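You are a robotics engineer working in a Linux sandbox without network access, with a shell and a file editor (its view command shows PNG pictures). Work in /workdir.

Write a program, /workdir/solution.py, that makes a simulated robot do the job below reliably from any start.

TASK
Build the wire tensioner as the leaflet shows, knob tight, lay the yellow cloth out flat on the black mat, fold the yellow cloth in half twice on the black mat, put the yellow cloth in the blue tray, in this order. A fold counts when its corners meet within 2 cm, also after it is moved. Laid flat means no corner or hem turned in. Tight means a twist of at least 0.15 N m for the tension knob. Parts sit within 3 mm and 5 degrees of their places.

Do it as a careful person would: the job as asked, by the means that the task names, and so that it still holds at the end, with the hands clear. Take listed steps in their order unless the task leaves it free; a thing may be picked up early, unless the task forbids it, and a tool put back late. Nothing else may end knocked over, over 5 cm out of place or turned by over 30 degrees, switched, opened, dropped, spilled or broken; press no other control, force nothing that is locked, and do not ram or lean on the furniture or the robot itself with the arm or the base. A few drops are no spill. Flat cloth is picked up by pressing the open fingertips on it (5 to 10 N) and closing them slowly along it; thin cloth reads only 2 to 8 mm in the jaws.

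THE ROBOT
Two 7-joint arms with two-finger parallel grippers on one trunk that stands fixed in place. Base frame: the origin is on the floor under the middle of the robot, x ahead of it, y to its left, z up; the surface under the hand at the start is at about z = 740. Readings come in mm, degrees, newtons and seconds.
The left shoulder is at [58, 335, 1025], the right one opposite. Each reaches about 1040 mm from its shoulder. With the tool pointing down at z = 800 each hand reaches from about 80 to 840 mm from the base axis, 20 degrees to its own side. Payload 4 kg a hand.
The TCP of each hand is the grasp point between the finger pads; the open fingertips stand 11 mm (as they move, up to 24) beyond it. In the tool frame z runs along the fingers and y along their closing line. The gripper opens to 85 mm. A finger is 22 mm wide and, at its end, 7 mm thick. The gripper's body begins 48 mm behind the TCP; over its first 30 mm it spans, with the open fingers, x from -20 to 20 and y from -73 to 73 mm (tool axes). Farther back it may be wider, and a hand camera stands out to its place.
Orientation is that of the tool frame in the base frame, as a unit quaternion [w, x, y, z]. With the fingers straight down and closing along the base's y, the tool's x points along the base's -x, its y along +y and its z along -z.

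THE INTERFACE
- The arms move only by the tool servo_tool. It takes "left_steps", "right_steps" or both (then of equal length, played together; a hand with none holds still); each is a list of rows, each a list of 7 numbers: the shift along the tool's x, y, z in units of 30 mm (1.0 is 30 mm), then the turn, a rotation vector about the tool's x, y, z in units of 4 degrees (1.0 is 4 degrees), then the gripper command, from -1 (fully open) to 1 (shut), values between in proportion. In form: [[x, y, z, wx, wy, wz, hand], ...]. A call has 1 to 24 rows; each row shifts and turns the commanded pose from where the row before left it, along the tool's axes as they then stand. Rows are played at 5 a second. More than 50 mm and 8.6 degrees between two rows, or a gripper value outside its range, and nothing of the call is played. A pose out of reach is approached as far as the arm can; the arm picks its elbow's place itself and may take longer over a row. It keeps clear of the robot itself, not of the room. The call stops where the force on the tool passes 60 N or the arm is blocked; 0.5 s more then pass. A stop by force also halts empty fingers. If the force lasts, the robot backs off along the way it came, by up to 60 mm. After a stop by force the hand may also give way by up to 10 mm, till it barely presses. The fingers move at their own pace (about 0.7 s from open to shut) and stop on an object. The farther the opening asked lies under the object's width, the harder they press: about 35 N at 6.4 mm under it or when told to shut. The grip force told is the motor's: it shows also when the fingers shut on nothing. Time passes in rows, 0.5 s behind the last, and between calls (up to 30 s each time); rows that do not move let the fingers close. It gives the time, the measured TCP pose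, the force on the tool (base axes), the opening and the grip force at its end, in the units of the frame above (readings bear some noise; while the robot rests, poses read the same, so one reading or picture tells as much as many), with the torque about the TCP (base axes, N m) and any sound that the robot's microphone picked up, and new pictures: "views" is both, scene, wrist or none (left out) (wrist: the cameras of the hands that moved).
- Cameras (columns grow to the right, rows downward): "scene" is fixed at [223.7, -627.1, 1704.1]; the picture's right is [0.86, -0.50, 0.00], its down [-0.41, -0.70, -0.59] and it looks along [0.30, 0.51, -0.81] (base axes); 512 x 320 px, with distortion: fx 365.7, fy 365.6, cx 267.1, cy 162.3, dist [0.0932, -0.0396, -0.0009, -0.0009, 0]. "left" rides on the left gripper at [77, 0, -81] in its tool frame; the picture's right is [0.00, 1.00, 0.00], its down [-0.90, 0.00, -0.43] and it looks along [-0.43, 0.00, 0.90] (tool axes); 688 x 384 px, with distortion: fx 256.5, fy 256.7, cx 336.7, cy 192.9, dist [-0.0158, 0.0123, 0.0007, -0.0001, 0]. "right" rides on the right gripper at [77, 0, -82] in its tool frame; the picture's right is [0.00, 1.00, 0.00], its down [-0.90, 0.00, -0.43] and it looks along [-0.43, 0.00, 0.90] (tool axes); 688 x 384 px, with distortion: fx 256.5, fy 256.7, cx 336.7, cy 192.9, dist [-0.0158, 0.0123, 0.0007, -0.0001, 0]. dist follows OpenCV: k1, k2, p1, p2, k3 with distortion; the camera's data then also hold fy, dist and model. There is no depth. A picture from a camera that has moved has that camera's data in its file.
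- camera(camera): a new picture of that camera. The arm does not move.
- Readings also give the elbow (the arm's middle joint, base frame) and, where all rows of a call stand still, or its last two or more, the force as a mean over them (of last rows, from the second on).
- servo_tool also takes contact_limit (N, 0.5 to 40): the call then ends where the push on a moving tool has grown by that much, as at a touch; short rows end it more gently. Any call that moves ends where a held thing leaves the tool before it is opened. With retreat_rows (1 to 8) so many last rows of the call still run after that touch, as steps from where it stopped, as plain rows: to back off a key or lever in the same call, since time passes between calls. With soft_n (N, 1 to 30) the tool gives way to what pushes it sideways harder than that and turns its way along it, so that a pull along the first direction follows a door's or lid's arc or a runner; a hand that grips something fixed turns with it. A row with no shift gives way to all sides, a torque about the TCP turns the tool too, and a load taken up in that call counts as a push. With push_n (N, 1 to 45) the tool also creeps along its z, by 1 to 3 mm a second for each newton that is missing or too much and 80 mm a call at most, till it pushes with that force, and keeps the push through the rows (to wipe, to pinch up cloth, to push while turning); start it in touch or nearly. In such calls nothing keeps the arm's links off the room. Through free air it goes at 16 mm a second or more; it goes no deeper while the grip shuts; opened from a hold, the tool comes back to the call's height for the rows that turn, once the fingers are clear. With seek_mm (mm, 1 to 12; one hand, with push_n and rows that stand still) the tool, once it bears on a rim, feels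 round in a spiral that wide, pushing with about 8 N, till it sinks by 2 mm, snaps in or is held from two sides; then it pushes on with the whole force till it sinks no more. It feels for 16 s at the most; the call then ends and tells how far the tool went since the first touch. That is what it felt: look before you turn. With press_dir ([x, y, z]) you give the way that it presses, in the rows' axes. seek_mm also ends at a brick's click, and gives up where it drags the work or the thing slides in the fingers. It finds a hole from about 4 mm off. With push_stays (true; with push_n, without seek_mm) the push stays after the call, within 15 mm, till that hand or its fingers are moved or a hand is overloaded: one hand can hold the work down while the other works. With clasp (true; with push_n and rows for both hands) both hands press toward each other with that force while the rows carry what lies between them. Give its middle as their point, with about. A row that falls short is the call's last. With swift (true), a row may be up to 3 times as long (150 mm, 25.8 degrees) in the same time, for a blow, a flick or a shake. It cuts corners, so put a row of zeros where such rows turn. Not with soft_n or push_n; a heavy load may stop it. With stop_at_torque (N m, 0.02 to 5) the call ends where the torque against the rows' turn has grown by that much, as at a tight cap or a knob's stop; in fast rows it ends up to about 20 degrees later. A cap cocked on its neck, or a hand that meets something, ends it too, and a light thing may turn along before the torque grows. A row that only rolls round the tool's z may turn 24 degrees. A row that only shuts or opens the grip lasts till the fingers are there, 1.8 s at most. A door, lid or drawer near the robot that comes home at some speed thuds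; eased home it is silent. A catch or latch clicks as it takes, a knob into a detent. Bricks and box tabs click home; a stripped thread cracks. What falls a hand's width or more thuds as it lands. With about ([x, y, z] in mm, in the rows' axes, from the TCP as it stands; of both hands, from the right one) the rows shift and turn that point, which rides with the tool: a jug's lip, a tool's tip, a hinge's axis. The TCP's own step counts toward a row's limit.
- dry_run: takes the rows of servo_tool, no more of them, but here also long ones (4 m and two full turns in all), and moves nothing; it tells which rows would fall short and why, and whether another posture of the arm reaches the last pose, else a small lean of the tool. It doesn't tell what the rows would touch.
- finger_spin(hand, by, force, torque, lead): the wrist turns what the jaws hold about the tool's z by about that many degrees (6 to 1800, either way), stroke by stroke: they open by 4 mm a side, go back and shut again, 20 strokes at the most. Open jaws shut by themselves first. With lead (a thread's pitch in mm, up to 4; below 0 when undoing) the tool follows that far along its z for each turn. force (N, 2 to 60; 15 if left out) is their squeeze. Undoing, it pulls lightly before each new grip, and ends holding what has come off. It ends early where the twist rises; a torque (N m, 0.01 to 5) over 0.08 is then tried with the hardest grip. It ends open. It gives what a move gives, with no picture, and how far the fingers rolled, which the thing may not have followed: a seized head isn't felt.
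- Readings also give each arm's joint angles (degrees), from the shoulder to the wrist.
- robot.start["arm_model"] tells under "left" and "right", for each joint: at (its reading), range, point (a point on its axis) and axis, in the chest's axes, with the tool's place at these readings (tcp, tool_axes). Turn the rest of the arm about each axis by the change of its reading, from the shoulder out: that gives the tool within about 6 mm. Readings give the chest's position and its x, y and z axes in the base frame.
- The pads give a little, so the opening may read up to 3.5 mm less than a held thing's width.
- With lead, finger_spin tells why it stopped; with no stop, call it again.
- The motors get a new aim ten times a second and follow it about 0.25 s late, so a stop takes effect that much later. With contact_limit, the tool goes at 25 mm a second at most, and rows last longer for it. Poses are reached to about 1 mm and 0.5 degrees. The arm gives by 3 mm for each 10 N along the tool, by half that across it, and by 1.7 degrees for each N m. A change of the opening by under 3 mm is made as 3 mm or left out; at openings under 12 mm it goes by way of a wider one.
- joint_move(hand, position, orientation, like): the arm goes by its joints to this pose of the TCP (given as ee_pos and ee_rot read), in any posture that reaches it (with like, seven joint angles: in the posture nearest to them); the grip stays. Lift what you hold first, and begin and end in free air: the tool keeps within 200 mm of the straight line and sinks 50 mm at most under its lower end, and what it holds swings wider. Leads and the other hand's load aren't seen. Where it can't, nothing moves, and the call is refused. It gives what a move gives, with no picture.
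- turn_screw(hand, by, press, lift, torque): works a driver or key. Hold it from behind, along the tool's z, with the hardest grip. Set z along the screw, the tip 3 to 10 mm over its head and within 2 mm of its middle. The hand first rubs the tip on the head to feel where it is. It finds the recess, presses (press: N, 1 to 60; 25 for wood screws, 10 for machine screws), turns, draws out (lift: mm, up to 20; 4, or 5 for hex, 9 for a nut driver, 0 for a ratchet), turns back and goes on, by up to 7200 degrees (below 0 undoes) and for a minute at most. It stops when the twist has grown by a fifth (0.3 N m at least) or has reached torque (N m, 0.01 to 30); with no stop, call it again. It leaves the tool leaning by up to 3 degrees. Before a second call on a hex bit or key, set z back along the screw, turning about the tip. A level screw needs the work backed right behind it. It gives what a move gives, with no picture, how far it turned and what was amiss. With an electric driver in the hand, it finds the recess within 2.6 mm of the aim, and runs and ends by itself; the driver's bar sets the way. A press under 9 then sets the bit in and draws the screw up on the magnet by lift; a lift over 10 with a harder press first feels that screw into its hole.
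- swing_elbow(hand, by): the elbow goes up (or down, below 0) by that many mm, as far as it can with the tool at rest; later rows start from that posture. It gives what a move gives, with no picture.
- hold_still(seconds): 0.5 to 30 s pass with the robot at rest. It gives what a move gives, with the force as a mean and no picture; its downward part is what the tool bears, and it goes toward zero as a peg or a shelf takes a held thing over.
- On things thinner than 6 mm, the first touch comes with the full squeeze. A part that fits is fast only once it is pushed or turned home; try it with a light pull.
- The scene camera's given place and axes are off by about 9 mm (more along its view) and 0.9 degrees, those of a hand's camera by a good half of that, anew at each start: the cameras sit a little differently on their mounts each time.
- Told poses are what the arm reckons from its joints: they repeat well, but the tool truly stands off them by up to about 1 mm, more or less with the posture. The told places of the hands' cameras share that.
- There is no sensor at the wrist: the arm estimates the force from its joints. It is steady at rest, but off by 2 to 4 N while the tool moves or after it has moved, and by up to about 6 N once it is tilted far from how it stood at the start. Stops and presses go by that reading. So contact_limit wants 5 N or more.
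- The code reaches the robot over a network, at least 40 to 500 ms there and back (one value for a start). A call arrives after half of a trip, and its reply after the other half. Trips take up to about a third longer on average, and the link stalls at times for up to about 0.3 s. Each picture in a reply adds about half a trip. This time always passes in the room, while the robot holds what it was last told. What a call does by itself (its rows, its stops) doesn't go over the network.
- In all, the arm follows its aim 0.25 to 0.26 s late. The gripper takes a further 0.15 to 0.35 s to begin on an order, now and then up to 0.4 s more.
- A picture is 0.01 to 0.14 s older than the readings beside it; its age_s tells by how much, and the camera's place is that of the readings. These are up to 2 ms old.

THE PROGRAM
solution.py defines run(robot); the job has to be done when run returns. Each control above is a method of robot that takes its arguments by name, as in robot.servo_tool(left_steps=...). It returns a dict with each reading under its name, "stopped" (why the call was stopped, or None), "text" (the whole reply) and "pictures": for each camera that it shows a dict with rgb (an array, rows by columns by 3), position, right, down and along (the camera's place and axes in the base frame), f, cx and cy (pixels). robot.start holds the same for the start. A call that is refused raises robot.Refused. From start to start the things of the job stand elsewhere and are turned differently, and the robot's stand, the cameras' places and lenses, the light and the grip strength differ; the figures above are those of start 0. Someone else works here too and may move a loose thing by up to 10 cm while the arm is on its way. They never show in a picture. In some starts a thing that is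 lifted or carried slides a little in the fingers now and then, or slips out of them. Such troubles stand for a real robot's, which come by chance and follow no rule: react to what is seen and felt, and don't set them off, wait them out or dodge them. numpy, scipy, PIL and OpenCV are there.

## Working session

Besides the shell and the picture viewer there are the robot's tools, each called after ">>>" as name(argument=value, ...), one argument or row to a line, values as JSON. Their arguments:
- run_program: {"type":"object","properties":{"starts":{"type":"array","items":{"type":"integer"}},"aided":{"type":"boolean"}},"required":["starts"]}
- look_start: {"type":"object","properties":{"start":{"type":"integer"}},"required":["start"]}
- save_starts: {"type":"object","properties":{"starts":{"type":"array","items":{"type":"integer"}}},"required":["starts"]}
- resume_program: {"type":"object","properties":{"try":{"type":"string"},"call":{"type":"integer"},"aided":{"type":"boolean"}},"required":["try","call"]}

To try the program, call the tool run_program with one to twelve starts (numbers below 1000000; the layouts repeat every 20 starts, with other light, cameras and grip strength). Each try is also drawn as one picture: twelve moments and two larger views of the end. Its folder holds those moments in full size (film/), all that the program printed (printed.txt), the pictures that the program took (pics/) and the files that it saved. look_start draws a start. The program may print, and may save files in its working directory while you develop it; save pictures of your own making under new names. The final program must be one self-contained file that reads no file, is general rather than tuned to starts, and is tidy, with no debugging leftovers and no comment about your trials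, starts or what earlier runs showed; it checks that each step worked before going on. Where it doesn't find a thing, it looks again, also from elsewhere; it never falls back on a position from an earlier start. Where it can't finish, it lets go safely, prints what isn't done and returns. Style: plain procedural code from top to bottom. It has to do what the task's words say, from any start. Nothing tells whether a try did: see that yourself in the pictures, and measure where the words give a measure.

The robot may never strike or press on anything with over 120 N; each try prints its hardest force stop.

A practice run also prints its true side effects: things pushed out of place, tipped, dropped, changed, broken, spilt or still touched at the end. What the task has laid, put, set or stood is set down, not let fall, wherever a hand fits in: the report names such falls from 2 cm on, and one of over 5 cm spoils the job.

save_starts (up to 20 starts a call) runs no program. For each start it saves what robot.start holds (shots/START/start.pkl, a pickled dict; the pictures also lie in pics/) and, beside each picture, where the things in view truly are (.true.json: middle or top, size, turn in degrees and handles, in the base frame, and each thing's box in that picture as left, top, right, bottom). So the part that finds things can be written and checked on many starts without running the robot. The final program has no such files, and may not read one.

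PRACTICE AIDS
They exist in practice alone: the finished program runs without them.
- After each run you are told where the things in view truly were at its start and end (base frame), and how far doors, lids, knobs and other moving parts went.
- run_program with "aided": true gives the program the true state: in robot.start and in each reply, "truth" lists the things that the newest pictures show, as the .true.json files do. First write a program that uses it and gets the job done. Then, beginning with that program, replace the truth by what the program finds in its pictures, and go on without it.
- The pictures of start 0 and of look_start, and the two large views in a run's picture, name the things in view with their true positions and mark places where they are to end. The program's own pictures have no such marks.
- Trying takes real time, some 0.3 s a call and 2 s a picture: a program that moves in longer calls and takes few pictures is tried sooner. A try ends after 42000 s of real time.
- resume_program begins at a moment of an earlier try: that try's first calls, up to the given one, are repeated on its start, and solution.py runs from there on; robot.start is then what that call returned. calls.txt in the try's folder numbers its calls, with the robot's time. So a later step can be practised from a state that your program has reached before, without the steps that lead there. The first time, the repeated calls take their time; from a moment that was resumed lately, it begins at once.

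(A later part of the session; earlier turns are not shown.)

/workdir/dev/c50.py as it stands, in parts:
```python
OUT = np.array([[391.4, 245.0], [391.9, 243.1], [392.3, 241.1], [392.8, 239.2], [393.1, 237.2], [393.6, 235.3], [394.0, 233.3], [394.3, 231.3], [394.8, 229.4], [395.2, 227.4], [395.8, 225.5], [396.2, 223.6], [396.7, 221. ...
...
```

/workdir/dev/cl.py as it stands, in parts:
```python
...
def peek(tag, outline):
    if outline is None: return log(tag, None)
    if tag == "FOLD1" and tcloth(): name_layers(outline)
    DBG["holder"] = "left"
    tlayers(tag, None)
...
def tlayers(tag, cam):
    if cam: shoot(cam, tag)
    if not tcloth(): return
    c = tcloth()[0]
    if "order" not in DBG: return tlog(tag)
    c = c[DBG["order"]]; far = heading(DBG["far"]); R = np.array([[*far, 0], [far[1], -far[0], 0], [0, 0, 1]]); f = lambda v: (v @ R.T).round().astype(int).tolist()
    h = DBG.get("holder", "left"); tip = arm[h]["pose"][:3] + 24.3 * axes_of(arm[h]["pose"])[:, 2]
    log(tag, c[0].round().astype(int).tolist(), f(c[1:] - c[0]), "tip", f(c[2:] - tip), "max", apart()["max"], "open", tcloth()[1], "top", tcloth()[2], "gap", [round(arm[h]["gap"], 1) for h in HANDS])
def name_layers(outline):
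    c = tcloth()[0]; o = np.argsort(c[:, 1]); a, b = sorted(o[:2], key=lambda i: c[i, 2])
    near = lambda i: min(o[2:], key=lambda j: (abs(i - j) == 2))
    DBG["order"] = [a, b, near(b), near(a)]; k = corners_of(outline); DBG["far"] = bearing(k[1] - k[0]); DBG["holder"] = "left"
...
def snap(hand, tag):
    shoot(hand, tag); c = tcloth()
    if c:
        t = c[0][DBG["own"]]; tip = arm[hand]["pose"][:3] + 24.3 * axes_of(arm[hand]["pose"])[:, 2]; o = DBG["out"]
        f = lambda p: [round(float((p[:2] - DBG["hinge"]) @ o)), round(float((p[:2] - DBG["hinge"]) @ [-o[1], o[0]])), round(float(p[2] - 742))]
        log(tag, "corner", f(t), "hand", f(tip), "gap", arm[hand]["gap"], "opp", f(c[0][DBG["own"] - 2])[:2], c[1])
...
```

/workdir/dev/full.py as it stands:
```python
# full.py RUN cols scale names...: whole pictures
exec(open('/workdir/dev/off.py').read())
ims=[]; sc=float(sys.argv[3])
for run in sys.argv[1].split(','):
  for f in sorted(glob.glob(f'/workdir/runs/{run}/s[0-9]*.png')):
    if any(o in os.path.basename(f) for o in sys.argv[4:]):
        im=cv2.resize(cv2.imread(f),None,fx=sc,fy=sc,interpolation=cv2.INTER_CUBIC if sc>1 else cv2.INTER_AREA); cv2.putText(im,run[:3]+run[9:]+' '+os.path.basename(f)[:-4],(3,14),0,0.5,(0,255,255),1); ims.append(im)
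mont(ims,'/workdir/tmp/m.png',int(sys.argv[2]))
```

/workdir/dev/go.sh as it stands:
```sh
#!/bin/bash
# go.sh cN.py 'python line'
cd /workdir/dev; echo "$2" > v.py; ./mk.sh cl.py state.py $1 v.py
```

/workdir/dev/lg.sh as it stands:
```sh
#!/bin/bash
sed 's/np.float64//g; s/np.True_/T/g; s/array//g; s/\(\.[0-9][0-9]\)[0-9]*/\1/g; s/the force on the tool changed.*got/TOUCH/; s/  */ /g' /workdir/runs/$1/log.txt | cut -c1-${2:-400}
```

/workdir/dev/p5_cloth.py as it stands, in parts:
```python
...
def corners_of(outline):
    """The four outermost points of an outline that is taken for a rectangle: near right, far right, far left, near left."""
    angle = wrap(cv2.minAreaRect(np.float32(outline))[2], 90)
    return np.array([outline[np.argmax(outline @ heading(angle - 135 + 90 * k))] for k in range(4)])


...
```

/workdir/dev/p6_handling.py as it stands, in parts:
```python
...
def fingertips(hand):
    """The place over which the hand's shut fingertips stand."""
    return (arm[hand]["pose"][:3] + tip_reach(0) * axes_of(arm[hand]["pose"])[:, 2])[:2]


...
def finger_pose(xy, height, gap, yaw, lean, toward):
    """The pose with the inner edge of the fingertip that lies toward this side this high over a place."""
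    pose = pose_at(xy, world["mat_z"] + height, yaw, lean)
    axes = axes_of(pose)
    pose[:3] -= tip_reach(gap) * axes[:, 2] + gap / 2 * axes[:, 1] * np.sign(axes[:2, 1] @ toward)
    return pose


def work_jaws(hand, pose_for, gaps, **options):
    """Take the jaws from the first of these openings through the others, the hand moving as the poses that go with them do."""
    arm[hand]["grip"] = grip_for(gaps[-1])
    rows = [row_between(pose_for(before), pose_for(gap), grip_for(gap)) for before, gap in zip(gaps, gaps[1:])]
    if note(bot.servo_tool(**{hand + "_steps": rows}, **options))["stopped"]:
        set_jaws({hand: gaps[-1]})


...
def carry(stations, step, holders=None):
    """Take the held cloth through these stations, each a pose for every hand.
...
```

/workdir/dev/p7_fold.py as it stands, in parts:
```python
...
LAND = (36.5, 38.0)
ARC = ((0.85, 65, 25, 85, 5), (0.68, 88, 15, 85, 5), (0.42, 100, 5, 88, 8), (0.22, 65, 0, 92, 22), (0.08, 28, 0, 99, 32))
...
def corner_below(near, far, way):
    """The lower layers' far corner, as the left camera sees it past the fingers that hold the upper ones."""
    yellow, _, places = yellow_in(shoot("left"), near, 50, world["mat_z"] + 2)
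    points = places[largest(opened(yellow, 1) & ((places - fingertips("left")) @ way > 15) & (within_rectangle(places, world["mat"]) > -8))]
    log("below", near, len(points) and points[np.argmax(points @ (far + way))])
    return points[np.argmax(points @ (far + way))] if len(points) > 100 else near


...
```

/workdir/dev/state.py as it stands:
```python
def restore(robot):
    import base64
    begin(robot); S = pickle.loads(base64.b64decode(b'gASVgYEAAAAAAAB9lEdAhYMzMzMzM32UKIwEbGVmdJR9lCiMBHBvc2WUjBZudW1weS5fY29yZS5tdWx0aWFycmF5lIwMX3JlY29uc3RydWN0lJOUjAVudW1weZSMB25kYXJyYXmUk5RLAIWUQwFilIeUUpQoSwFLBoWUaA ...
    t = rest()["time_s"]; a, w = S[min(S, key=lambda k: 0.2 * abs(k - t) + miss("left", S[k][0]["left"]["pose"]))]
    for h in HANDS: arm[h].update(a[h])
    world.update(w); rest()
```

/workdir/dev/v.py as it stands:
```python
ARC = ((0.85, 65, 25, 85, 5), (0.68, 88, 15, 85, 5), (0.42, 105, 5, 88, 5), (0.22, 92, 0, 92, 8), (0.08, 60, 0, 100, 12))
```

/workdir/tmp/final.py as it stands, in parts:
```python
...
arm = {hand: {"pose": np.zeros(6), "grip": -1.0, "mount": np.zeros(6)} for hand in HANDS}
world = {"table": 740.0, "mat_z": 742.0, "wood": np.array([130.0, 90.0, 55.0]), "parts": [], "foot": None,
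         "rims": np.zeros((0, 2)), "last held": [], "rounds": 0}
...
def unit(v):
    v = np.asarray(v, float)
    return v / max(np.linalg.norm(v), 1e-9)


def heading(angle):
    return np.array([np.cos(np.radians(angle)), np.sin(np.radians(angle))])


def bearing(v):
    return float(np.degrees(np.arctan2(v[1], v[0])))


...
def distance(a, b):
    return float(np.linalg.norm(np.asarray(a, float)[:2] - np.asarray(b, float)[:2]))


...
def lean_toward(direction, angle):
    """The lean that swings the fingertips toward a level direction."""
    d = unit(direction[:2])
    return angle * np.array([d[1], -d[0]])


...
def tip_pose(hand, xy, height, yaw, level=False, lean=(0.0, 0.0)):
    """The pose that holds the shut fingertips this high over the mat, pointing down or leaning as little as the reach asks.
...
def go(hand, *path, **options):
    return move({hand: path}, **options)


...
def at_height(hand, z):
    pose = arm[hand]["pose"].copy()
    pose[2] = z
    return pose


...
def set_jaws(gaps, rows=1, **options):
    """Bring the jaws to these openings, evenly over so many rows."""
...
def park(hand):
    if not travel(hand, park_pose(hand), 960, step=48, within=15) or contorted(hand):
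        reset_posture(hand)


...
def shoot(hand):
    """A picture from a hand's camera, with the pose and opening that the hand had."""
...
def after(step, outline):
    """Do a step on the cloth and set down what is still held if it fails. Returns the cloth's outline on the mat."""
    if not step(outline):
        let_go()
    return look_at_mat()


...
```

```bash
cd /workdir/dev && python3 at.py 110 2>&1 | cut -c1-220; cat p8_job.py; cat c50.py
```

```text
110:112 s109 F1(2,-6,3,1) F2=18[[0,-5,1],[-4,13,0],[-6,1,3]] PAT17 MET18/18 TY=19[[-2,-4,2],[0,16,0],[-4,7,3]] MET19/19
110:113 s82 F1(-1,2,2,1) F2=38[[0,1,2],[2,14,1],[-22,4,30]] PAT38 PAT68 MET30/37
110:113 s194 F1(4,5,-1,9) F2=22[[5,3,1],[1,16,1],[9,-5,3]] MET22/24
110:114 s87 F1(-2,2,2,2) F2=13[[-3,2,1],[-9,5,8],[-9,-3,9]] MET13/14 TY=13[[-2,1,2],[-4,11,6],[-7,6,7]] MET13/15
110:114 s152 F1(3,8,0,11) F2=23[[8,7,2],[0,-11,2],[4,-16,5]] MET23/25
110:114 s201 F1(2,1,8,2) F2=16[[3,1,2],[-1,5,2],[-9,6,11]] PAT17 MET15/19 TY=31[[5,1,3],[11,29,-3],[4,19,4]] MET31/21
110:114 s309 F1(-5,-5,2,-1) F2=17[[-2,-4,2],[-5,10,8],[-6,-7,12]] PAT19 PAT19 MET17/19 TY=17[[-1,-5,1],[6,8,5],[-1,-7,8]] MET17/16 DONE
110:115 s92 F1(1,1,4,0) F2=15[[2,0,2],[-1,0,15],[-2,-9,12]] PAT16 PAT54 MET9/8 TY=10[[4,1,2],[6,2,8],[4,2,9]] MET10/13
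110:115 s169 F1(-2,1,1,1) F2=24[[-2,0,2],[-12,11,18],[-7,-9,11]] PAT41 PAT19 MET19/21
110:115 s242 F1(1,1,6,-1) F2=23[[1,2,1],[3,12,5],[-4,-4,20]] PAT25 MET23/26
110:117 s100 F1(-1,-3,1,-2) F2=15[[-1,-4,2],[-3,10,0],[-10,-3,5]] PAT17 PAT17 MET16/18 TY=18[[-2,-5,3],[2,13,0],[-3,6,5]] MET18/18
110:117 s215 F1(3,3,0,0) F2=43[[3,2,2],[-7,14,15],[-15,-22,33]] MET43/55
110:118 s100 F1(-2,-3,4,-2) F2=13[[-4,-4,2],[-6,3,11],[-5,-1,10]] MET13/15 TY=11[[-5,-4,2],[-4,7,1],[-4,3,3]] MET11/14
110:118 s159 F1(0,1,5,-2) F2=60[[1,1,3],[-1,-42,43],[-4,-46,35]]
110:118 s192 F1(-2,0,-2,5) F2=18[[-4,-2,2],[-8,-1,6],[-7,-11,12]] PAT18 MET14/15 TY=12[[-3,-2,2],[-2,-3,3],[-6,-8,7]] MET12/12
110:118 s272 slip FAIL:first_fold F1(-194,-1,-283,14)
110:118 s284 F1(3,9,2,13) F2=21[[7,8,2],[3,-12,5],[4,-13,7]] PAT21 MET23/26
110:119 s83 F1(4,11,8,5) F2=19[[4,9,3],[2,15,3],[-3,19,2]] MET19/19 TY=21[[4,6,5],[8,16,2],[3,20,3]] MET21/19
110:120 s112 F1(0,-4,2,-3) F2=10[[0,-5,1],[3,-3,3],[0,-9,5]] MET10/11 TY=8[[-3,-2,2],[1,0,3],[1,5,4]] MET8/10
110:120 s199 F1(-1,0,3,2) F2=20[[-1,-1,2],[0,3,7],[-13,-3,15]] PAT18 MET12/14 TY=18[[8,4,1],[15,10,2],[8,3,4]] MET18/11
110:120 s261 F1(6,4,2,1) F2=26[[3,5,2],[1,3,3],[2,-12,22]] PAT27 PAT24 MET22/24
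110:120 s316 F1(1,2,-4,13) F2=22[[1,3,2],[4,-16,-3],[7,-18,2]] PAT30 PAT28 MET23/150 
110:121 s311 F1(-1,1,7,1) F2=13[[2,1,2],[0,9,1],[-7,-1,5]] MET13/14 TY=19[[3,-1,2],[8,17,-1],[0,8,3]] MET19/15 DONE
110:122 s80 F1(4,1,0,-1) F2=24[[2,-1,2],[-2,14,10],[-1,-9,5]] MET24/24
110:122 s122 F1(1,6,0,10) F2=11[[2,5,1],[1,0,3],[3,-3,9]] MET11/12 TY=13[[3,-2,1],[4,-3,2],[7,-8,8]] MET13/11 slip
110:122 s181 F1(0,-10,-4,-7) F2=10[[-2,-9,-1],[0,-6,3],[4,-9,1]] MET10/10 TY=10[[-6,-4,-1],[-2,0,7],[2,-3,2]] MET10/12
110:122 s242 F1(4,8,0,10) F2=12[[4,7,1],[-2,0,3],[-4,-1,7]] MET12/14 TY=12[[6,6,0],[0,3,3],[-3,2,7]] MET12/11 DONE
110:123 s82
110:123 s98 F1(1,2,7,0) F2=40[[2,0,1],[-8,10,3],[-11,-16,33]] PAT60 MET16/19 TY=19[[3,0,2],[0,17,7],[-2,6,4]] MET19/20


# ---------------------------------------------------------------- the job

ATTEMPTS = 10


def after(step, outline):
    """Do a step on the cloth and set down what is still held if it fails. Returns the cloth's outline on the mat."""
    if not step(outline):
        log("FAIL", step.__name__)
        let_go()
    return look_at_mat()


def fold_twice(outline):
    """Fold the flat cloth twice. Returns its outline, or None if a fold has come out badly."""
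    outline = square_up(outline)
    if outline is None or share_of(outline) < 0.9:
        return None
    outline = after(first_fold, outline)
    peek("FOLD1", outline)
    if not is_strip(outline) or spread_of(settled_tips("right", outline, 1)[0]) > MEET:
        return None
    for _ in range(3):
        if is_strip(outline):
            world["last held"] = [corners_of(outline)[[0, 3]].mean(0)]
            outline = after(second_fold, outline)
            peek("FOLD2", outline)
    if not is_packet(outline, 0.238):
        return None
    tips, hems = settled_tips("right", outline, 1)
    world["covered"] = ((tips[:, :2] - world["bottom corner"]) @ hems.T).max(0)
    return outline if corners_meet(tips, hems) else None


def lies_in_tray():
    """Whether the cloth lies in the tray with its corners together."""
    tray, picture = find_tray()
    outline = cloth_in([picture], tray["middle"], 200, 4)
    peek("TRAY", outline)
    log("inside", outline is not None and round(within_rectangle(outline, tray).min()))
    world["covered"] = world["covered"] + CREEP
    return is_packet(outline, 0.213) and within_rectangle(outline, tray).min() > -6 and corners_meet(*settled_tips("left", outline, 0))


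def do_job(left_to_do):
    """Do the steps in their order, and keep the list of those that are not done."""
    survey()
    build_tensioner()
    del left_to_do[0]
    log("BUILT")
    fetch_cloth()
    cloth_steps = list(left_to_do)
    for _ in range(ATTEMPTS):
        left_to_do[:] = cloth_steps
        outline = lay_flat()
        log("FLAT")
        del left_to_do[0]
        outline = fold_twice(outline)
        if outline is not None and put_in_tray(outline) and lies_in_tray():
            left_to_do.clear()
            return
        let_go()
    raise Trouble("the cloth's corners did not stay together")


def run(robot):
    global bot
    bot = robot
    begin(robot)
    note(robot.start)
    note_cameras(robot.start)
    left_to_do = ["build the tensioner", "lay the cloth out flat", "fold the cloth twice", "put the cloth in the tray"]
    try:
        do_job(left_to_do)
    except (Trouble, robot.Refused) as reason:
        print("Not done: %s (%s)." % (", ".join(left_to_do), reason))
        log("TROUBLE", reason)
        let_go()
    for hand in HANDS:
        park(hand)
    log("DONE", left_to_do)
OUT = np.array([[391.4, 245.0], [391.9, 243.1], [392.3, 241.1], [392.8, 239.2], [393.1, 237.2], [393.6, 235.3], [394.0, 233.3], [394.3, 231.3], [394.8, 229.4], [395.2, 227.4], [395.8, 225.5], [396.2, 223.6], [396.7, 221.6], [397.1, 219.7], [397.5, 217.7], [397.9, 215.8], [398.4, 213.8], [399.0, 211.9], [399.6, 210.0], [400.1, 208.1], [400.7, 206.2], [401.5, 204.3], [402.2, 202.4], [402.8, 200.5], [403.4, 198.6], [404.0, 196.7], [404.4, 194.8], [405.0, 192.9], [405.6, 191.0], [406.1, 189.0], [406.7, 187.1], [407.3, 185.2], [408.1, 183.3], [408.8, 181.5], [409.4, 179.6], [410.0, 177.7], [410.5, 175.7], [411.1, 173.8], [411.7, 171.9], [412.1, 170.0], [412.7, 168.0],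 [413.3, 166.1], [413.8, 164.2], [414.3, 162.3], [414.8, 160.3], [415.3, 158.4], [415.8, 156.5], [416.5, 154.6], [417.0, 152.6], [417.4, 150.7], [417.9, 148.8], [418.4, 146.8], [418.9, 144.9], [419.2, 142.9], [419.7, 141.0], [420.1, 139.0], [420.6, 137.1], [421.1, 135.1], [421.6, 133.2], [422.1, 131.3], [422.6, 129.3], [423.0, 127.4], [423.5, 125.4], [424.0, 123.5], [424.5, 121.6], [425.0, 119.6], [425.4, 117.7], [425.9, 115.7], [426.2, 113.8], [426.7, 111.8], [427.4, 109.9], [428.0, 108.0], [428.6, 106.1], [429.1, 104.2], [429.6, 102.2], [430.0, 100.3], [430.3, 98.3], [430.8, 96.4], [431.0, 94.4], [431.3, 92.4], [431.7, 90.5], [432.0, 88.5], [432.0, 86.5], [432.2, 84.5], [432.5, 82.5], [432.2, 80.5], [432.0, 78.5], [432.0, 76.5], [432.2, 74.6], [432.7, 72.6], [433.0, 70.6], [433.0, 68.6], [433.0, 66.6], [433.1, 64.6], [433.5, 62.7], [433.9, 60.7], [434.0, 58.7], [434.0, 56.7], [434.1, 54.7], [434.4, 52.8], [434.9, 50.8], [435.0, 48.8], [435.0, 46.8], [435.0, 44.8], [435.0, 42.8], [435.2, 40.8], [435.7, 38.9], [436.0, 36.9], [436.0, 34.9], [436.1, 32.9], [436.4, 30.9], [436.8, 29.0], [437.0, 27.0], [437.0, 25.0], [437.2, 23.0], [437.6, 21.1], [438.0, 19.1], [438.1, 17.1], [438.6, 15.2], [439.0, 13.2], [439.3, 11.2], [439.8, 9.3], [440.1, 7.3], [440.5, 5.4], [440.9, 3.4], [441.1, 1.4], [441.5, -0.5], [441.9, -2.5], [442.1, -4.5], [442.5, -6.4], [442.9, -8.4], [443.1, -10.4], [443.5, -12.4], [443.9, -14.3], [444.0, -16.3], [444.0, -18.3], [444.2, -20.3], [444.7, -22.2], [445.0, -24.2], [445.1, -26.2], [445.4, -28.2], [445.9, -30.1], [446.0, -32.1], [446.0, -34.1], [446.0, -36.1], [446.0, -38.1], [446.0, -40.1], [446.2, -42.1], [446.6, -44.1], [447.0, -46.0], [447.0, -48.0], [447.0, -50.0], [447.0, -52.0], [447.0, -54.0], [447.0, -56.0], [447.4, -58.0], [447.8, -59.9], [448.0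, -61.9], [448.0, -63.9], [448.0, -65.9], [448.1, -67.9], [448.6, -69.9], [448.9, -71.8], [449.0, -73.8], [449.1, -75.8], [449.6, -77.8], [450.1, -79.7], [450.7, -81.6], [451.7, -83.3], [453.3, -84.5], [455.2, -85.0], [457.2, -84.9], [459.2, -84.6], [461.1, -84.1], [463.1, -83.6], [465.0, -83.1], [467.0, -82.9], [468.9, -82.4], [470.9, -82.0], [472.9, -81.7], [474.8, -81.2], [476.8, -80.9], [478.7, -80.4], [480.7, -80.0], [482.6, -79.4], [484.5, -78.8], [486.4, -78.3], [488.4, -78.0], [490.4, -77.8], [492.3, -77.3], [494.3, -76.8], [496.2, -76.3], [498.2, -75.8], [500.1, -75.3], [502.1, -75.0], [504.0, -74.6], [506.0, -74.2], [508.0, -74.0], [510.0, -73.9], [511.9, -73.4], [513.9, -73.1], [515.9, -73.0], [517.9, -73.0], [519.9, -73.0], [521.9, -73.0], [523.9, -73.0], [525.8, -72.7], [527.8, -72.2], [529.8, -72.0], [531.8, -72.0], [533.8, -72.0], [535.8, -72.0], [537.8, -72.0], [539.8, -72.0], [541.8, -72.0], [543.8, -72.0], [545.8, -72.0], [547.8, -72.0], [549.8, -72.0], [551.8, -72.0], [553.8, -72.0], [555.8, -72.0], [557.8, -72.0], [559.8, -72.0], [561.8, -72.3], [563.7, -72.8], [565.7, -73.0], [567.7, -73.0], [569.7, -73.0], [571.7, -73.0], [573.7, -73.0], [575.7, -73.0], [577.7, -72.7], [579.6, -72.2], [581.6, -72.0], [583.6, -72.0], [585.6, -72.0], [587.6, -72.0], [589.6, -71.7], [591.5, -71.3], [593.5, -70.9], [595.4, -70.4], [597.1, -69.3], [598.3, -67.7], [598.9, -65.8], [599.0, -63.8], [599.0, -61.8], [599.0, -59.8], [599.0, -57.8], [598.9, -55.8], [598.6, -53.9], [598.1, -51.9], [597.6, -50.0], [597.2, -48.0], [596.9, -46.1], [596.4, -44.1], [596.0, -42.2], [595.7, -40.2], [595.2, -38.3], [594.7, -36.3], [594.2, -34.4], [594.0, -32.4], [593.9, -30.4], [593.5, -28.4], [593.1, -26.5], [593.0, -24.5], [592.9, -22.5], [592.5, -20.5], [592.1, -18.6], [592.0, -16.6],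 [591.9, -14.6], [591.5, -12.6], [591.1, -10.7], [590.9, -8.7], [590.6, -6.7], [590.1, -4.8], [590.0, -2.8], [590.0, -0.8], [589.9, 1.2], [589.6, 3.2], [589.1, 5.2], [588.9, 7.1], [588.6, 9.1], [588.1, 11.1], [588.0, 13.1], [588.0, 15.1], [588.0, 17.1], [587.8, 19.0], [587.4, 21.0], [587.0, 23.0], [587.0, 25.0], [587.0, 27.0], [587.0, 29.0], [587.0, 31.0], [587.0, 33.0], [586.6, 34.9], [586.2, 36.9], [586.0, 38.9], [586.0, 40.9], [586.0, 42.9], [585.7, 44.8], [585.2, 46.8], [585.0, 48.8], [585.0, 50.8], [585.0, 52.8], [585.0, 54.8], [585.0, 56.8], [585.0, 58.8], [585.0, 60.8], [584.9, 62.8], [584.4, 64.7], [584.1, 66.7], [584.0, 68.7], [584.0, 70.7], [584.0, 72.7], [584.0, 74.7], [584.0, 76.7], [583.7, 78.7], [583.3, 80.6], [583.3, 82.6], [583.2, 84.6], [583.0, 86.6], [583.0, 88.6], [582.7, 90.6], [582.3, 92.5], [582.0, 94.5], [581.9, 96.5], [581.5, 98.5], [581.1, 100.4], [580.8, 102.4], [580.3, 104.3], [580.3, 106.3], [580.9, 108.2], [581.4, 110.1], [581.3, 112.1], [580.9, 114.1], [580.4, 116.0], [580.0, 118.0], [579.6, 119.9], [579.2, 121.9], [579.0, 123.9], [578.7, 125.8], [578.1, 127.8], [577.5, 129.7], [577.1, 131.6], [576.7, 133.6], [576.2, 135.5], [575.8, 137.5], [575.3, 139.4], [574.8, 141.4], [574.2, 143.3], [573.6, 145.2], [573.1, 147.1], [572.6, 149.0], [572.1, 151.0], [571.7, 152.9], [571.1, 154.8], [570.4, 156.7], [569.8, 158.6], [569.2, 160.5], [568.8, 162.5], [568.3, 164.4], [567.8, 166.4], [567.3, 168.3], [566.8, 170.3], [566.3, 172.2], [565.6, 174.1], [565.0, 176.0], [564.4, 177.9], [563.9, 179.8], [563.4, 181.8], [563.0, 183.7], [562.5, 185.6], [562.0, 187.6], [561.5, 189.5], [560.9, 191.4], [560.3, 193.3], [559.8, 195.3], [559.3, 197.2], [559.0, 199.2], [558.8, 201.2], [558.3, 203.1], [557.9, 205.1], [557.4, 207.0], [557.0, 209.0], [556.6, 210.9], [556.2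, 212.9], [556.0, 214.9], [555.7, 216.8], [555.2, 218.8], [555.0, 220.8], [555.0, 222.8], [554.7, 224.7], [554.2, 226.7], [553.7, 228.6], [553.2, 230.6], [552.9, 232.5], [552.5, 234.5], [552.1, 236.4], [551.9, 238.4], [551.5, 240.4], [551.0, 242.3], [550.6, 244.3], [550.1, 246.2], [549.6, 248.2], [549.1, 250.1], [548.8, 252.1], [548.4, 254.0], [547.9, 256.0], [547.4, 257.9], [547.1, 259.9], [546.9, 261.9], [546.4, 263.8], [545.9, 265.8], [545.3, 267.6], [544.3, 269.4], [542.9, 270.8], [541.2, 271.7], [539.2, 272.0], [537.2, 271.9], [535.2, 271.4], [533.3, 271.0], [531.3, 270.7], [529.4, 270.2], [527.4, 269.9], [525.4, 269.5], [523.5, 269.1], [521.5, 268.7], [519.6, 268.3], [517.6, 268.0], [515.6, 267.8], [513.7, 267.3], [511.7, 266.8], [509.8, 266.3], [507.8, 265.8], [505.9, 265.3], [504.0, 264.7], [502.1, 264.1], [500.1, 263.7], [498.2, 263.2], [496.2, 263.0], [494.2, 262.7], [492.3, 262.2], [490.3, 261.9], [488.4, 261.5], [486.4, 261.1], [484.4, 260.7], [482.5, 260.3], [480.5, 260.0], [478.5, 260.0], [476.5, 259.9], [474.6, 259.5], [472.6, 259.1], [470.6, 259.0], [468.6, 258.8], [466.7, 258.3], [464.7, 258.0], [462.7, 258.0], [460.7, 258.0], [458.7, 258.0], [456.7, 257.8], [454.8, 257.3], [452.8, 257.0], [450.8, 257.0], [448.8, 257.0], [446.8, 257.0], [444.8, 256.9], [442.8, 256.6], [440.9, 256.1], [438.9, 256.0], [436.9, 256.0], [434.9, 256.0], [432.9, 256.0], [430.9, 256.0], [428.9, 256.0], [426.9, 256.0], [424.9, 256.0], [422.9, 256.0], [420.9, 255.9], [418.9, 255.6], [417.0, 255.2], [415.0, 255.0], [413.0, 254.8], [411.1, 254.4], [409.1, 254.1], [407.1, 254.0], [405.1, 254.0], [403.1, 253.7], [401.2, 253.2], [399.2, 252.9], [397.2, 252.4], [395.3, 251.9], [393.5, 251.1], [392.1, 249.7], [391.2, 247.9], [391.2, 245.9]])
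def take_corner(a, b): return True
def run(robot):
    restore(robot)
    shoot("left"); name_layers(OUT)
    outline = after(second_fold, OUT); peek("FOLD2", outline)
```

```bash
cd /workdir/dev && ./go.sh c50.py 'ARC=((0.85,65,25,85,5),(0.68,88,15,85,5),(0.42,102,5,88,5),(0.22,80,0,94,8),(0.08,45,0,102,12)); RL=-45'
```

```text
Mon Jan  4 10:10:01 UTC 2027
```

>>> resume_program(
  try="110_start113",
  call=388,
  aided=true,
)

```text
start 113: the program ran to its end; ended at 716 s after 20 calls; force stops 0; side effects: none; picture: runs/115_start113/film.png
truly, at the start (base frame, mm): tensioner foot middle [551.0, -277.0, 791.0], turned 122.0 degrees; pressure disc middle [424.0, -169.0, 744.0], turned 81.0 degrees; felt pad middle [355.0, -140.0, 745.0], turned -130.0 degrees; felt pad middle [510.0, -389.0, 745.0], turned 39.0 degrees; pressure disc middle [271.0, -157.0, 744.0], turned 4.0 degrees; buffer sleeve middle [372.0, -198.0, 751.0], turned 7.0 degrees; thrust collar middle [437.0, -300.0, 744.0], turned -31.0 degrees; tension knob middle [420.0, -361.0, 748.0], turned -113.0 degrees; yellow cloth middle [720.0, 406.0, 760.0], its own corners [[746.0, 483.0, 781.0], [632.0, 470.0, 745.0], [669.0, 321.0, 776.0], [785.0, 338.0, 745.0]], 24% lying open; black mat top [445.0, 100.0, 742.0], turned -90.0 degrees; tray top [371.0, 449.0, 744.0], turned -98.0 degrees; blue tray middle [371.0, 449.0, 752.0], turned -98.0 degrees
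truly, at the end (base frame, mm): tensioner foot middle [551.0, -275.0, 791.0], turned 121.0 degrees; pressure disc middle [551.0, -275.0, 794.0], turned 43.0 degrees; felt pad middle [551.0, -275.0, 775.0], turned -132.0 degrees; felt pad middle [551.0, -275.0, 785.0], turned 42.0 degrees; pressure disc middle [551.0, -275.0, 766.0], turned 7.0 degrees; buffer sleeve middle [551.0, -275.0, 809.0], turned 10.0 degrees; thrust collar middle [551.0, -275.0, 824.0], turned -29.0 degrees; tension knob middle [551.0, -275.0, 837.0], turned -157.0 degrees; yellow cloth middle [508.0, 8.0, 749.0], its own corners [[591.0, -46.0, 743.0], [590.0, -46.0, 744.0], [589.0, -71.0, 743.0], [572.0, -46.0, 761.0]], 26% lying open; black mat top [445.0, 100.0, 742.0], turned -90.0 degrees; tray top [370.0, 449.0, 744.0], turned -98.0 degrees; blue tray middle [370.0, 449.0, 752.0], turned -98.0 degrees; white tub middle [719.0, 406.0, 760.0], turned -77.0 degrees; tensioner leaflet middle [780.0, -209.0, 873.0], turned -99.0 degrees
```

```bash
cd /workdir/dev && ./lg.sh 115_start113 200 | tail -14; python3 full.py 115_start113 3 0.8 both opened r_look_at corner_below
```

```text
[698|37|s2] below [598.3 -67.7] [591.3 -45.7]
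[699|44|s3] both [591, -46, 743] [[-1, 1, 2], [-11, -62, 72], [-13, -63, 70]] tip [[24, 1, 27], [23, 0, 25]] max 95 open 0.23 top 821.0 gap [2.8, 2.3]
[705|65|s4] below [591.3 -45.7] [591.3 -45.7]
[705|65|s4] over [591, -46, 743] [[-1, 1, 2], [-12, -63, 72], [-13, -64, 70]] tip [[24, 1, 27], [23, 0, 25]] max 96 open 0.23 top 821.0 gap [2.8, 35.2]
[707|75|s5] below [591.3 -45.7] [592.3 -44.7]
[707|75|s5] lean [591, -45, 743] [[-1, 1, 3], [-13, -31, 36], [-13, -33, 35]] tip [[24, 7, 26], [23, 4, 25]] max 50 open 0.23 top 786.0 gap [2.8, 35.2]
[709|81|s6] opened [591, -46, 743] [[-1, 1, 1], [-1, -6, 31], [-16, -14, 30]] tip [[35, 18, 19], [20, 10, 18]] max 37 open 0.23 top 788.0 gap [29.9, 35.2]
[716|90|s8] FOLD2 [591, -46, 743] [[-1, 0, 1], [-5, 25, 0], [-19, -2, 18]] tip [[104, 352, -261], [90, 325, -243]] max 35 open 0.26 top 782.0 gap [85.1, 85.1]
```

View /workdir/tmp/m.png

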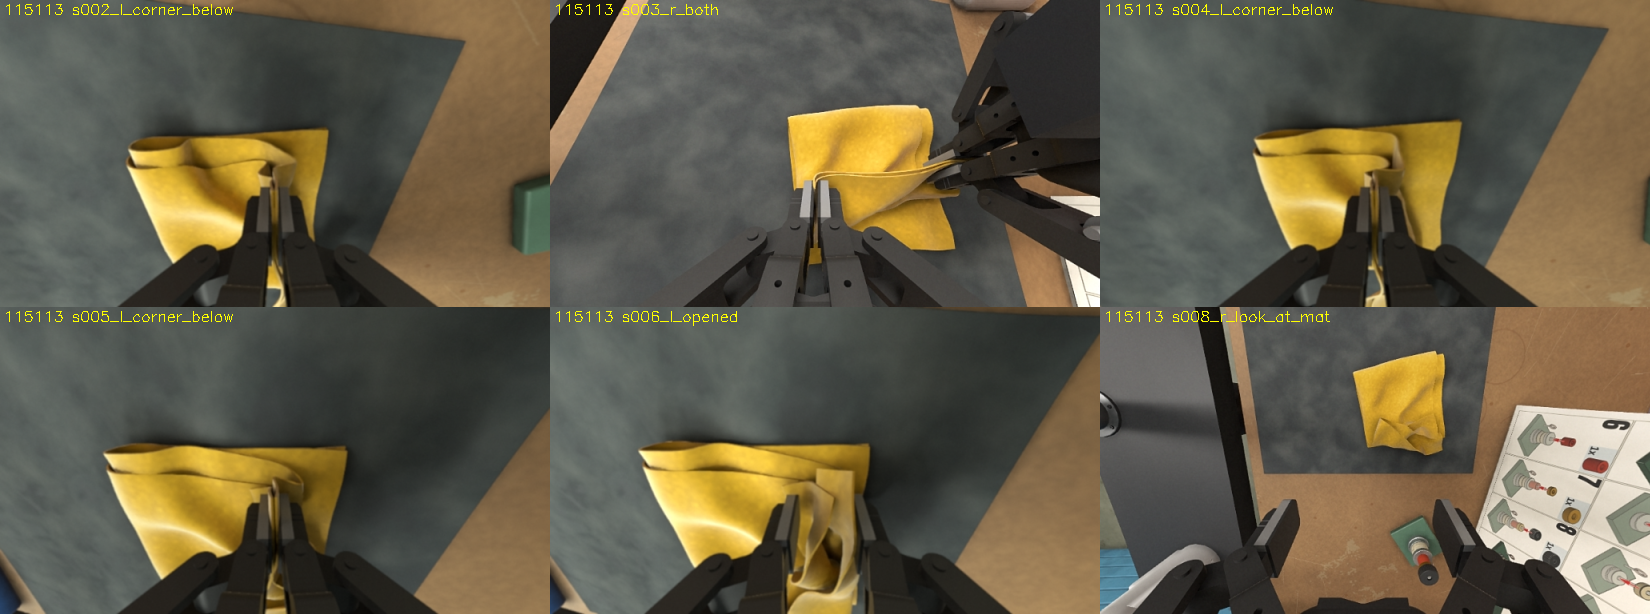

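```bash
cd /workdir/dev; sed -n '/^def pose_at/,/^def follow/p' p1_core.py; sed -n '/^def tip_pose/,/^def /p' p*.py | head -30
```

```text
def pose_at(xy, z, yaw, lean=(0.0, 0.0)):
    return np.array([xy[0], xy[1], z, yaw, lean[0], lean[1]], float)


def lean_toward(direction, angle):
    """The lean that swings the fingertips toward a level direction."""
    d = unit(direction[:2])
    return angle * np.array([d[1], -d[0]])


def axes_of(pose):
    lean = Rotation.from_rotvec([pose[4], pose[5], 0.0], degrees=True)
    return (lean * Rotation.from_euler("z", pose[3], degrees=True)).as_matrix() @ DOWN


def pose_from(position, axes, near_yaw):
    lean = lean_toward(axes[:, 2], np.degrees(np.arccos(np.clip(-axes[2, 2], -1, 1))))
    upright = Rotation.from_rotvec([*-lean, 0.0], degrees=True).as_matrix() @ axes
    return pose_at(position, position[2], near_yaw + wrap(bearing(-upright[:, 0]) - near_yaw), lean)


def tip_reach(gap):
    """How far the fingertips stand beyond the TCP at this opening."""
    return float(np.interp(gap, [0, 17, 25, 34, 42, 55, 68, 85], [24.3, 24.5, 24.2, 23.3, 22.5, 20.1, 17, 11]))


def grip_for(gap):
    return float(np.clip(1 - gap / 42.5, -1, 1))


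def middle_yaw(hand, xy):
    """The yaw in the middle of the wrist's range at this place."""
    return bearing(xy[:2] - SHOULDER[hand][:2]) + 165 * SIDE[hand]


def wrist_yaws(hand, xy, yaw, period=180.0):
    """The yaws, a period apart, that the wrist reaches at this place; the nearest to its present one first."""
    middle = middle_yaw(hand, xy)
    options = np.arange(middle - 150 + (yaw - middle + 150) % period, middle + 150, period)
    return sorted(options, key=lambda option: abs(option - arm[hand]["pose"][3]))


def reaches(hand, pose, nearest=WRIST_NEAREST):
    """Whether the wrist is neither too far from the shoulder nor so near that the arm is cramped."""
    wrist = pose[:3] - WRIST_BEHIND_TCP * axes_of(pose)[:, 2] - SHOULDER[hand]
    return np.linalg.norm(wrist[:2]) > nearest and np.linalg.norm(wrist) < WRIST_REACH


def tip_pose(hand, xy, height, yaw, level=False, lean=(0.0, 0.0)):
    """The pose that holds the shut fingertips this high over the mat, pointing down or leaning as little as the reach asks.

    If level, the tool leans only about its closing line, so that both fingertips stay equally high."""
    near = distance(xy, SHOULDER[hand]) < WRIST_NEAREST
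    toward = (xy[:2] - SHOULDER[hand][:2]) * (-1 if near else 1)
    if level:
        toward = heading(yaw) * np.copysign(1, heading(yaw) @ toward)
    for angle in range(0, 26 if level else 56, 2):
        pose = pose_at(xy, world["mat_z"] + height + 0.18 * angle + 0.14 * np.hypot(*lean), yaw, lean_toward(toward, angle) + lean)
        pose[:3] -= tip_reach(0) * axes_of(pose)[:, 2]
        if reaches(hand, pose, WRIST_NEAREST * near):
            break
    return pose


# ---------------------------------------------------------------- motion

def note(reply):
    """Keep the readings of a reply."""
    for hand in HANDS:
        if hand + "_ee_pos" in reply:
            state, position = arm[hand], reply[hand + "_ee_pos"]
            state["joints"] = np.array(reply[hand + "_joint angles"], float)
            wound = middle_yaw(hand, position) - SIDE[hand] * state["joints"][6]
            w, x, y, z = reply[hand + "_ee_rot"]
            state["pose"] = pose_from(position, Rotation.from_quat([x, y, z, w]).as_matrix(), wound)
            state["elbow"] = np.array(reply[hand + "_elbow"], float)
            state["gap"] = reply[hand + "_finger_gap"]
            state["squeeze"] = reply[hand + "_gripper_force"]
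            state["force"] = np.array(reply.get(hand + "_mean force", reply[hand + "_force"]), float)
            state["torque"] = np.array(reply[hand + "_ft_torque"], float)
    return reply


def row_between(a, b, grip):
    axes = axes_of(a)
    turn = Rotation.from_matrix(axes.T @ axes_of(b)).as_rotvec(degrees=True)
    return [float(v) for v in (*(axes.T @ (b[:3] - a[:3]) / 30), *(turn / 4), grip)]


def plan(paths, step):
    """Cut the hands' paths (equally many poses each) into equally many short steps."""
    tracks = {hand: [arm[hand]["pose"]] for hand in paths}
    for goals in zip(*paths.values()):
        moves = [np.asarray(goal, float) - tracks[hand][-1] for hand, goal in zip(paths, goals)]
        count = max(max(np.linalg.norm(m[:3]) / step, (abs(m[3]) + np.hypot(m[4], m[5])) / 8.3) for m in moves)
        count = max(1, int(np.ceil(count)))
        for hand, m in zip(paths, moves):
            start = tracks[hand][-1]
            tracks[hand] += [start + m * (k + 1) / count for k in range(count)]
    return tracks


def follow(paths, step=40.0, **options):
def tip_pose(hand, xy, height, yaw, level=False, lean=(0.0, 0.0)):
    """The pose that holds the shut fingertips this high over the mat, pointing down or leaning as little as the reach asks.

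    If level, the tool leans only about its closing line, so that both fingertips stay equally high."""
    near = distance(xy, SHOULDER[hand]) < WRIST_NEAREST
    toward = (xy[:2] - SHOULDER[hand][:2]) * (-1 if near else 1)
    if level:
        toward = heading(yaw) * np.copysign(1, heading(yaw) @ toward)
    for angle in range(0, 26 if level else 56, 2):
        pose = pose_at(xy, world["mat_z"] + height + 0.18 * angle + 0.14 * np.hypot(*lean), yaw, lean_toward(toward, angle) + lean)
        pose[:3] -= tip_reach(0) * axes_of(pose)[:, 2]
        if reaches(hand, pose, WRIST_NEAREST * near):
            break
    return pose


# ---------------------------------------------------------------- motion

def note(reply):
```

```bash
cd /workdir/dev && head -1 c50.py > out113.py && cat > c51b.py <<'EOF'
def take_corner(a, b): return True
HOLD = False
def second_fold(outline):
    corners = corners_of(outline)
    corner, far, span = corners[1], unit(corners[1] - corners[0]), distance(*corners[1:3]) - 40
    way, yaw = heading(bearing(far) - 90), bearing(far) + 180

    def over(back, height, lean):
        return tip_pose("left", corner - LAND[0] * far - (LAND[1] + back) * way, height, yaw, lean=lean_toward(way, lean))

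    def both_over(back, height, lean, apart, lead, swing, lw, lf, dz):
        return {"left": over(back, height, lean),
                "right": tip_pose("right", corner - (LAND[0] + apart) * far - (LAND[1] + back - lead) * way, height + dz,
                                  yaw - 270 - swing, lean=lean_toward(way, lw) + lean_toward(far, lf))}

    for share, *others in ARC:
        if not carry([both_over(share * span, *others)], 15, ["left"]):
            return False
        snap("right", "arc")
    corner = corner_below(corner, far, way)
    carry([both_over(ARC[-1][0] * span, *ARC[-1][1:])], 8, ["left"])
    tlayers("both", "right")
    if not HOLD:
        set_jaws({"right": 35})
        go("right", at_height("right", arm["right"]["pose"][2] + 60))
        park("right")
    corner = corner_below(corner, far, way)
    tlayers("over", None)
    landed = over(0, 9, -12)
    if HOLD:
        carry([both_over(5, 20, -8, *HOLD), both_over(0, 9, -12, *HOLD)], 10, ["left"])
        snap("right", "landed")
        place, lean, ry = fingertips("right"), arm["right"]["pose"][4:], arm["right"]["pose"][3]
        work_jaws("right", lambda gap: finger_pose(place, 9 + HOLD[-1], gap, ry, lean, -way), [0, 10, 20, 30, 30])
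        snap("right", "ropened")
        go("right", *(finger_pose(place + on * way, height, 30, ry, lean, -way) for on, height in ((20, 22), (25, 70))), step=10)
        park("right")
    elif not carry([{"left": over(5, 20, -8)}, {"left": landed}], 10):
        return False
    place, lean = fingertips("left"), landed[4:]
    world["bottom corner"] = corner_below(corner, far, way) - 3.5 * far - 4 * way
    tlayers("lean", None)
    work_jaws("left", lambda gap: finger_pose(place, 0.2 * gap, gap, yaw, lean, -way), [0, 10, 20, 30, 30])
    tlayers("opened", "left")
    go("left", *(finger_pose(place + on * way, height, 30, yaw, lean, -way) for on, height in ((20, 27), (25, 70))), step=10)
    return True
def run(robot):
    restore(robot)
    shoot("left"); name_layers(OUT)
    outline = after(second_fold, OUT); peek("FOLD2", outline)
EOF
cat out113.py c51b.py > c51.py; ./go.sh c51.py 'ARC=((0.85,65,25,85,5,20,-5,20,17),(0.68,88,15,85,5,55,5,25,12),(0.42,100,5,88,5,90,5,30,7),(0.22,65,0,94,8,90,0,30,3),(0.08,28,0,102,10,90,0,30,0))'
```

```text
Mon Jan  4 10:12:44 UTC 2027
```

>>> resume_program(
  try="110_start113",
  call=388,
  aided=true,
)

```text
start 113: the program crashed; ended at 693 s after 5 calls; force stops 0; side effects: tn cloth is still touched; picture: runs/116_start113/film.png
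truly, at the start (base frame, mm): tensioner foot middle [551.0, -277.0, 791.0], turned 122.0 degrees; pressure disc middle [424.0, -169.0, 744.0], turned 81.0 degrees; felt pad middle [355.0, -140.0, 745.0], turned -130.0 degrees; felt pad middle [510.0, -389.0, 745.0], turned 39.0 degrees; pressure disc middle [271.0, -157.0, 744.0], turned 4.0 degrees; buffer sleeve middle [372.0, -198.0, 751.0], turned 7.0 degrees; thrust collar middle [437.0, -300.0, 744.0], turned -31.0 degrees; tension knob middle [420.0, -361.0, 748.0], turned -113.0 degrees; yellow cloth middle [720.0, 406.0, 760.0], its own corners [[746.0, 483.0, 781.0], [632.0, 470.0, 745.0], [669.0, 321.0, 776.0], [785.0, 338.0, 745.0]], 24% lying open; black mat top [445.0, 100.0, 742.0], turned -90.0 degrees; tray top [371.0, 449.0, 744.0], turned -98.0 degrees; blue tray middle [371.0, 449.0, 752.0], turned -98.0 degrees
truly, at the end (base frame, mm): tensioner foot middle [551.0, -275.0, 791.0], turned 121.0 degrees; pressure disc middle [551.0, -275.0, 794.0], turned 43.0 degrees; felt pad middle [551.0, -275.0, 775.0], turned -132.0 degrees; felt pad middle [551.0, -275.0, 785.0], turned 42.0 degrees; pressure disc middle [551.0, -275.0, 766.0], turned 7.0 degrees; buffer sleeve middle [551.0, -275.0, 809.0], turned 10.0 degrees; thrust collar middle [551.0, -275.0, 824.0], turned -29.0 degrees; tension knob middle [551.0, -275.0, 837.0], turned -157.0 degrees; yellow cloth middle [497.0, 102.0, 766.0], its own corners [[593.0, -45.0, 743.0], [592.0, -47.0, 745.0], [553.0, 236.0, 837.0], [551.0, 236.0, 833.0]], 42% lying open; black mat top [445.0, 100.0, 742.0], turned -90.0 degrees; white tub middle [719.0, 406.0, 760.0], turned -77.0 degrees; blue tray middle [370.0, 449.0, 752.0], turned -98.0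 degrees
Traceback (most recent call last):
  File "solution.py", line 2509, in run
    outline = after(second_fold, OUT); peek("FOLD2", outline)
  File "solution.py", line 2274, in after
    if not step(outline):
           ~~~~^^^^^^^^^
  File "solution.py", line 2478, in second_fold
    snap("right", "arc")
    ~~~~^^^^^^^^^^^^^^^^
  File "solution.py", line 2447, in snap
    t = c[0][DBG["own"]]; tip = arm[hand]["pose"][:3] + 24.3 * axes_of(arm[hand]["pose"])[:, 2]; o = DBG["out"]
             ~~~^^^^^^^
KeyError: 'own'
```

```bash
cd /workdir/dev && ./lg.sh 116_start113 200 | tail -9; python3 full.py 116_start113 3 0.7 arc both opened r_look_at corner_below
```

```text
sed: can't read /workdir/runs/116_start113/log.txt: No such file or directory
```

View /workdir/tmp/m.png

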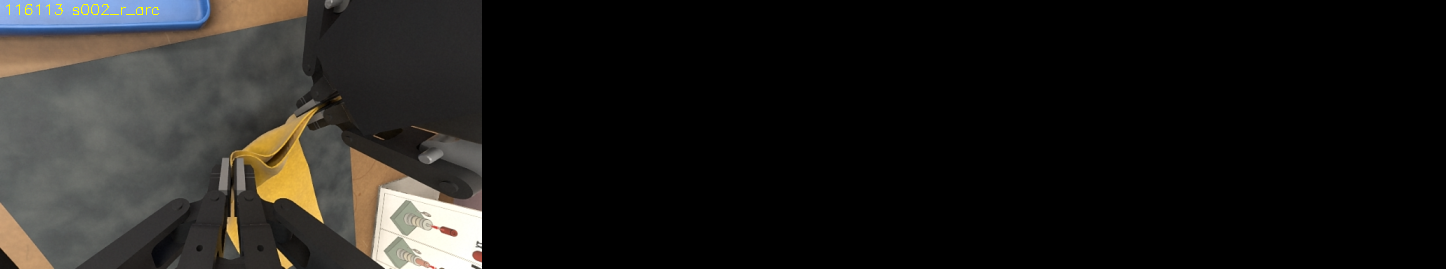

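```bash
cd /workdir/dev && sed -i 's/snap(/shoot(/' c51b.py && cat out113.py c51b.py > c51.py; ./go.sh c51.py "$(cat v.py)"
```

```text
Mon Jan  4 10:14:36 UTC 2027
```

>>> resume_program(
  try="110_start113",
  call=388,
  aided=true,
)

```text
start 113: the program ran to its end; ended at 731 s after 32 calls; force stops 0; side effects: none; picture: runs/117_start113/film.png
truly, at the start (base frame, mm): tensioner foot middle [551.0, -277.0, 791.0], turned 122.0 degrees; pressure disc middle [424.0, -169.0, 744.0], turned 81.0 degrees; felt pad middle [355.0, -140.0, 745.0], turned -130.0 degrees; felt pad middle [510.0, -389.0, 745.0], turned 39.0 degrees; pressure disc middle [271.0, -157.0, 744.0], turned 4.0 degrees; buffer sleeve middle [372.0, -198.0, 751.0], turned 7.0 degrees; thrust collar middle [437.0, -300.0, 744.0], turned -31.0 degrees; tension knob middle [420.0, -361.0, 748.0], turned -113.0 degrees; yellow cloth middle [720.0, 406.0, 760.0], its own corners [[746.0, 483.0, 781.0], [632.0, 470.0, 745.0], [669.0, 321.0, 776.0], [785.0, 338.0, 745.0]], 24% lying open; black mat top [445.0, 100.0, 742.0], turned -90.0 degrees; tray top [371.0, 449.0, 744.0], turned -98.0 degrees; blue tray middle [371.0, 449.0, 752.0], turned -98.0 degrees
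truly, at the end (base frame, mm): tensioner foot middle [551.0, -275.0, 791.0], turned 121.0 degrees; pressure disc middle [551.0, -275.0, 794.0], turned 43.0 degrees; felt pad middle [551.0, -275.0, 775.0], turned -132.0 degrees; felt pad middle [551.0, -275.0, 785.0], turned 42.0 degrees; pressure disc middle [551.0, -275.0, 766.0], turned 7.0 degrees; buffer sleeve middle [551.0, -275.0, 809.0], turned 10.0 degrees; thrust collar middle [551.0, -275.0, 824.0], turned -29.0 degrees; tension knob middle [551.0, -275.0, 837.0], turned -157.0 degrees; yellow cloth middle [502.0, 23.0, 746.0], its own corners [[593.0, -46.0, 743.0], [591.0, -46.0, 745.0], [576.0, -47.0, 746.0], [575.0, -41.0, 748.0]], 28% lying open; black mat top [445.0, 100.0, 742.0], turned -90.0 degrees; tray top [370.0, 449.0, 744.0], turned -98.0 degrees; blue tray middle [370.0, 449.0, 752.0], turned -98.0 degrees; white tub middle [719.0, 406.0, 760.0], turned -77.0 degrees; tensioner leaflet middle [780.0, -209.0, 873.0], turned -99.0 degrees
```

```bash
cd /workdir/dev && ./lg.sh 117_start113 200 | tail -9; python3 full.py 117_start113 3 0.7 arc both opened r_look_at corner_below
```

```text
[701|58|s7] below [598.3 -67.7] [594.3 -43.7]
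[703|67|s8] both [593, -45, 743] [[-2, -1, 3], [-15, -61, 55], [-17, -62, 53]] tip [[21, 1, 29], [19, -1, 27]] max 84 open 0.27 top 799.0 gap [2.8, 2.3]
[712|100|s9] below [594.3 -43.7] [593.3 -43.7]
[712|100|s9] over [593, -45, 743] [[-2, 0, 3], [-10, -63, 58], [-12, -64, 56]] tip [[21, 1, 28], [19, 0, 26]] max 86 open 0.27 top 802.0 gap [2.8, 35.2]
[714|107|s10] below [593.3 -43.7] [593.3 -40.7]
[714|107|s10] lean [592, -42, 743] [[-2, 0, 3], [-15, -30, 37], [-17, -31, 36]] tip [[21, 6, 28], [19, 5, 27]] max 50 open 0.27 top 782.0 gap [2.8, 35.2]
[715|112|s11] opened [593, -46, 743] [[-2, 0, 3], [-18, -8, 23], [-19, -11, 22]] tip [[18, 17, 12], [17, 14, 11]] max 31 open 0.27 top 767.0 gap [29.9, 35.2]
[730|124|s13] FOLD2 [593, -46, 743] [[-2, 0, 2], [-17, -1, 3], [-17, -7, 5]] tip [[93, 329, -257], [93, 323, -255]] max 19 open 0.28 top 763.0 gap [85.1, 85.1]
```

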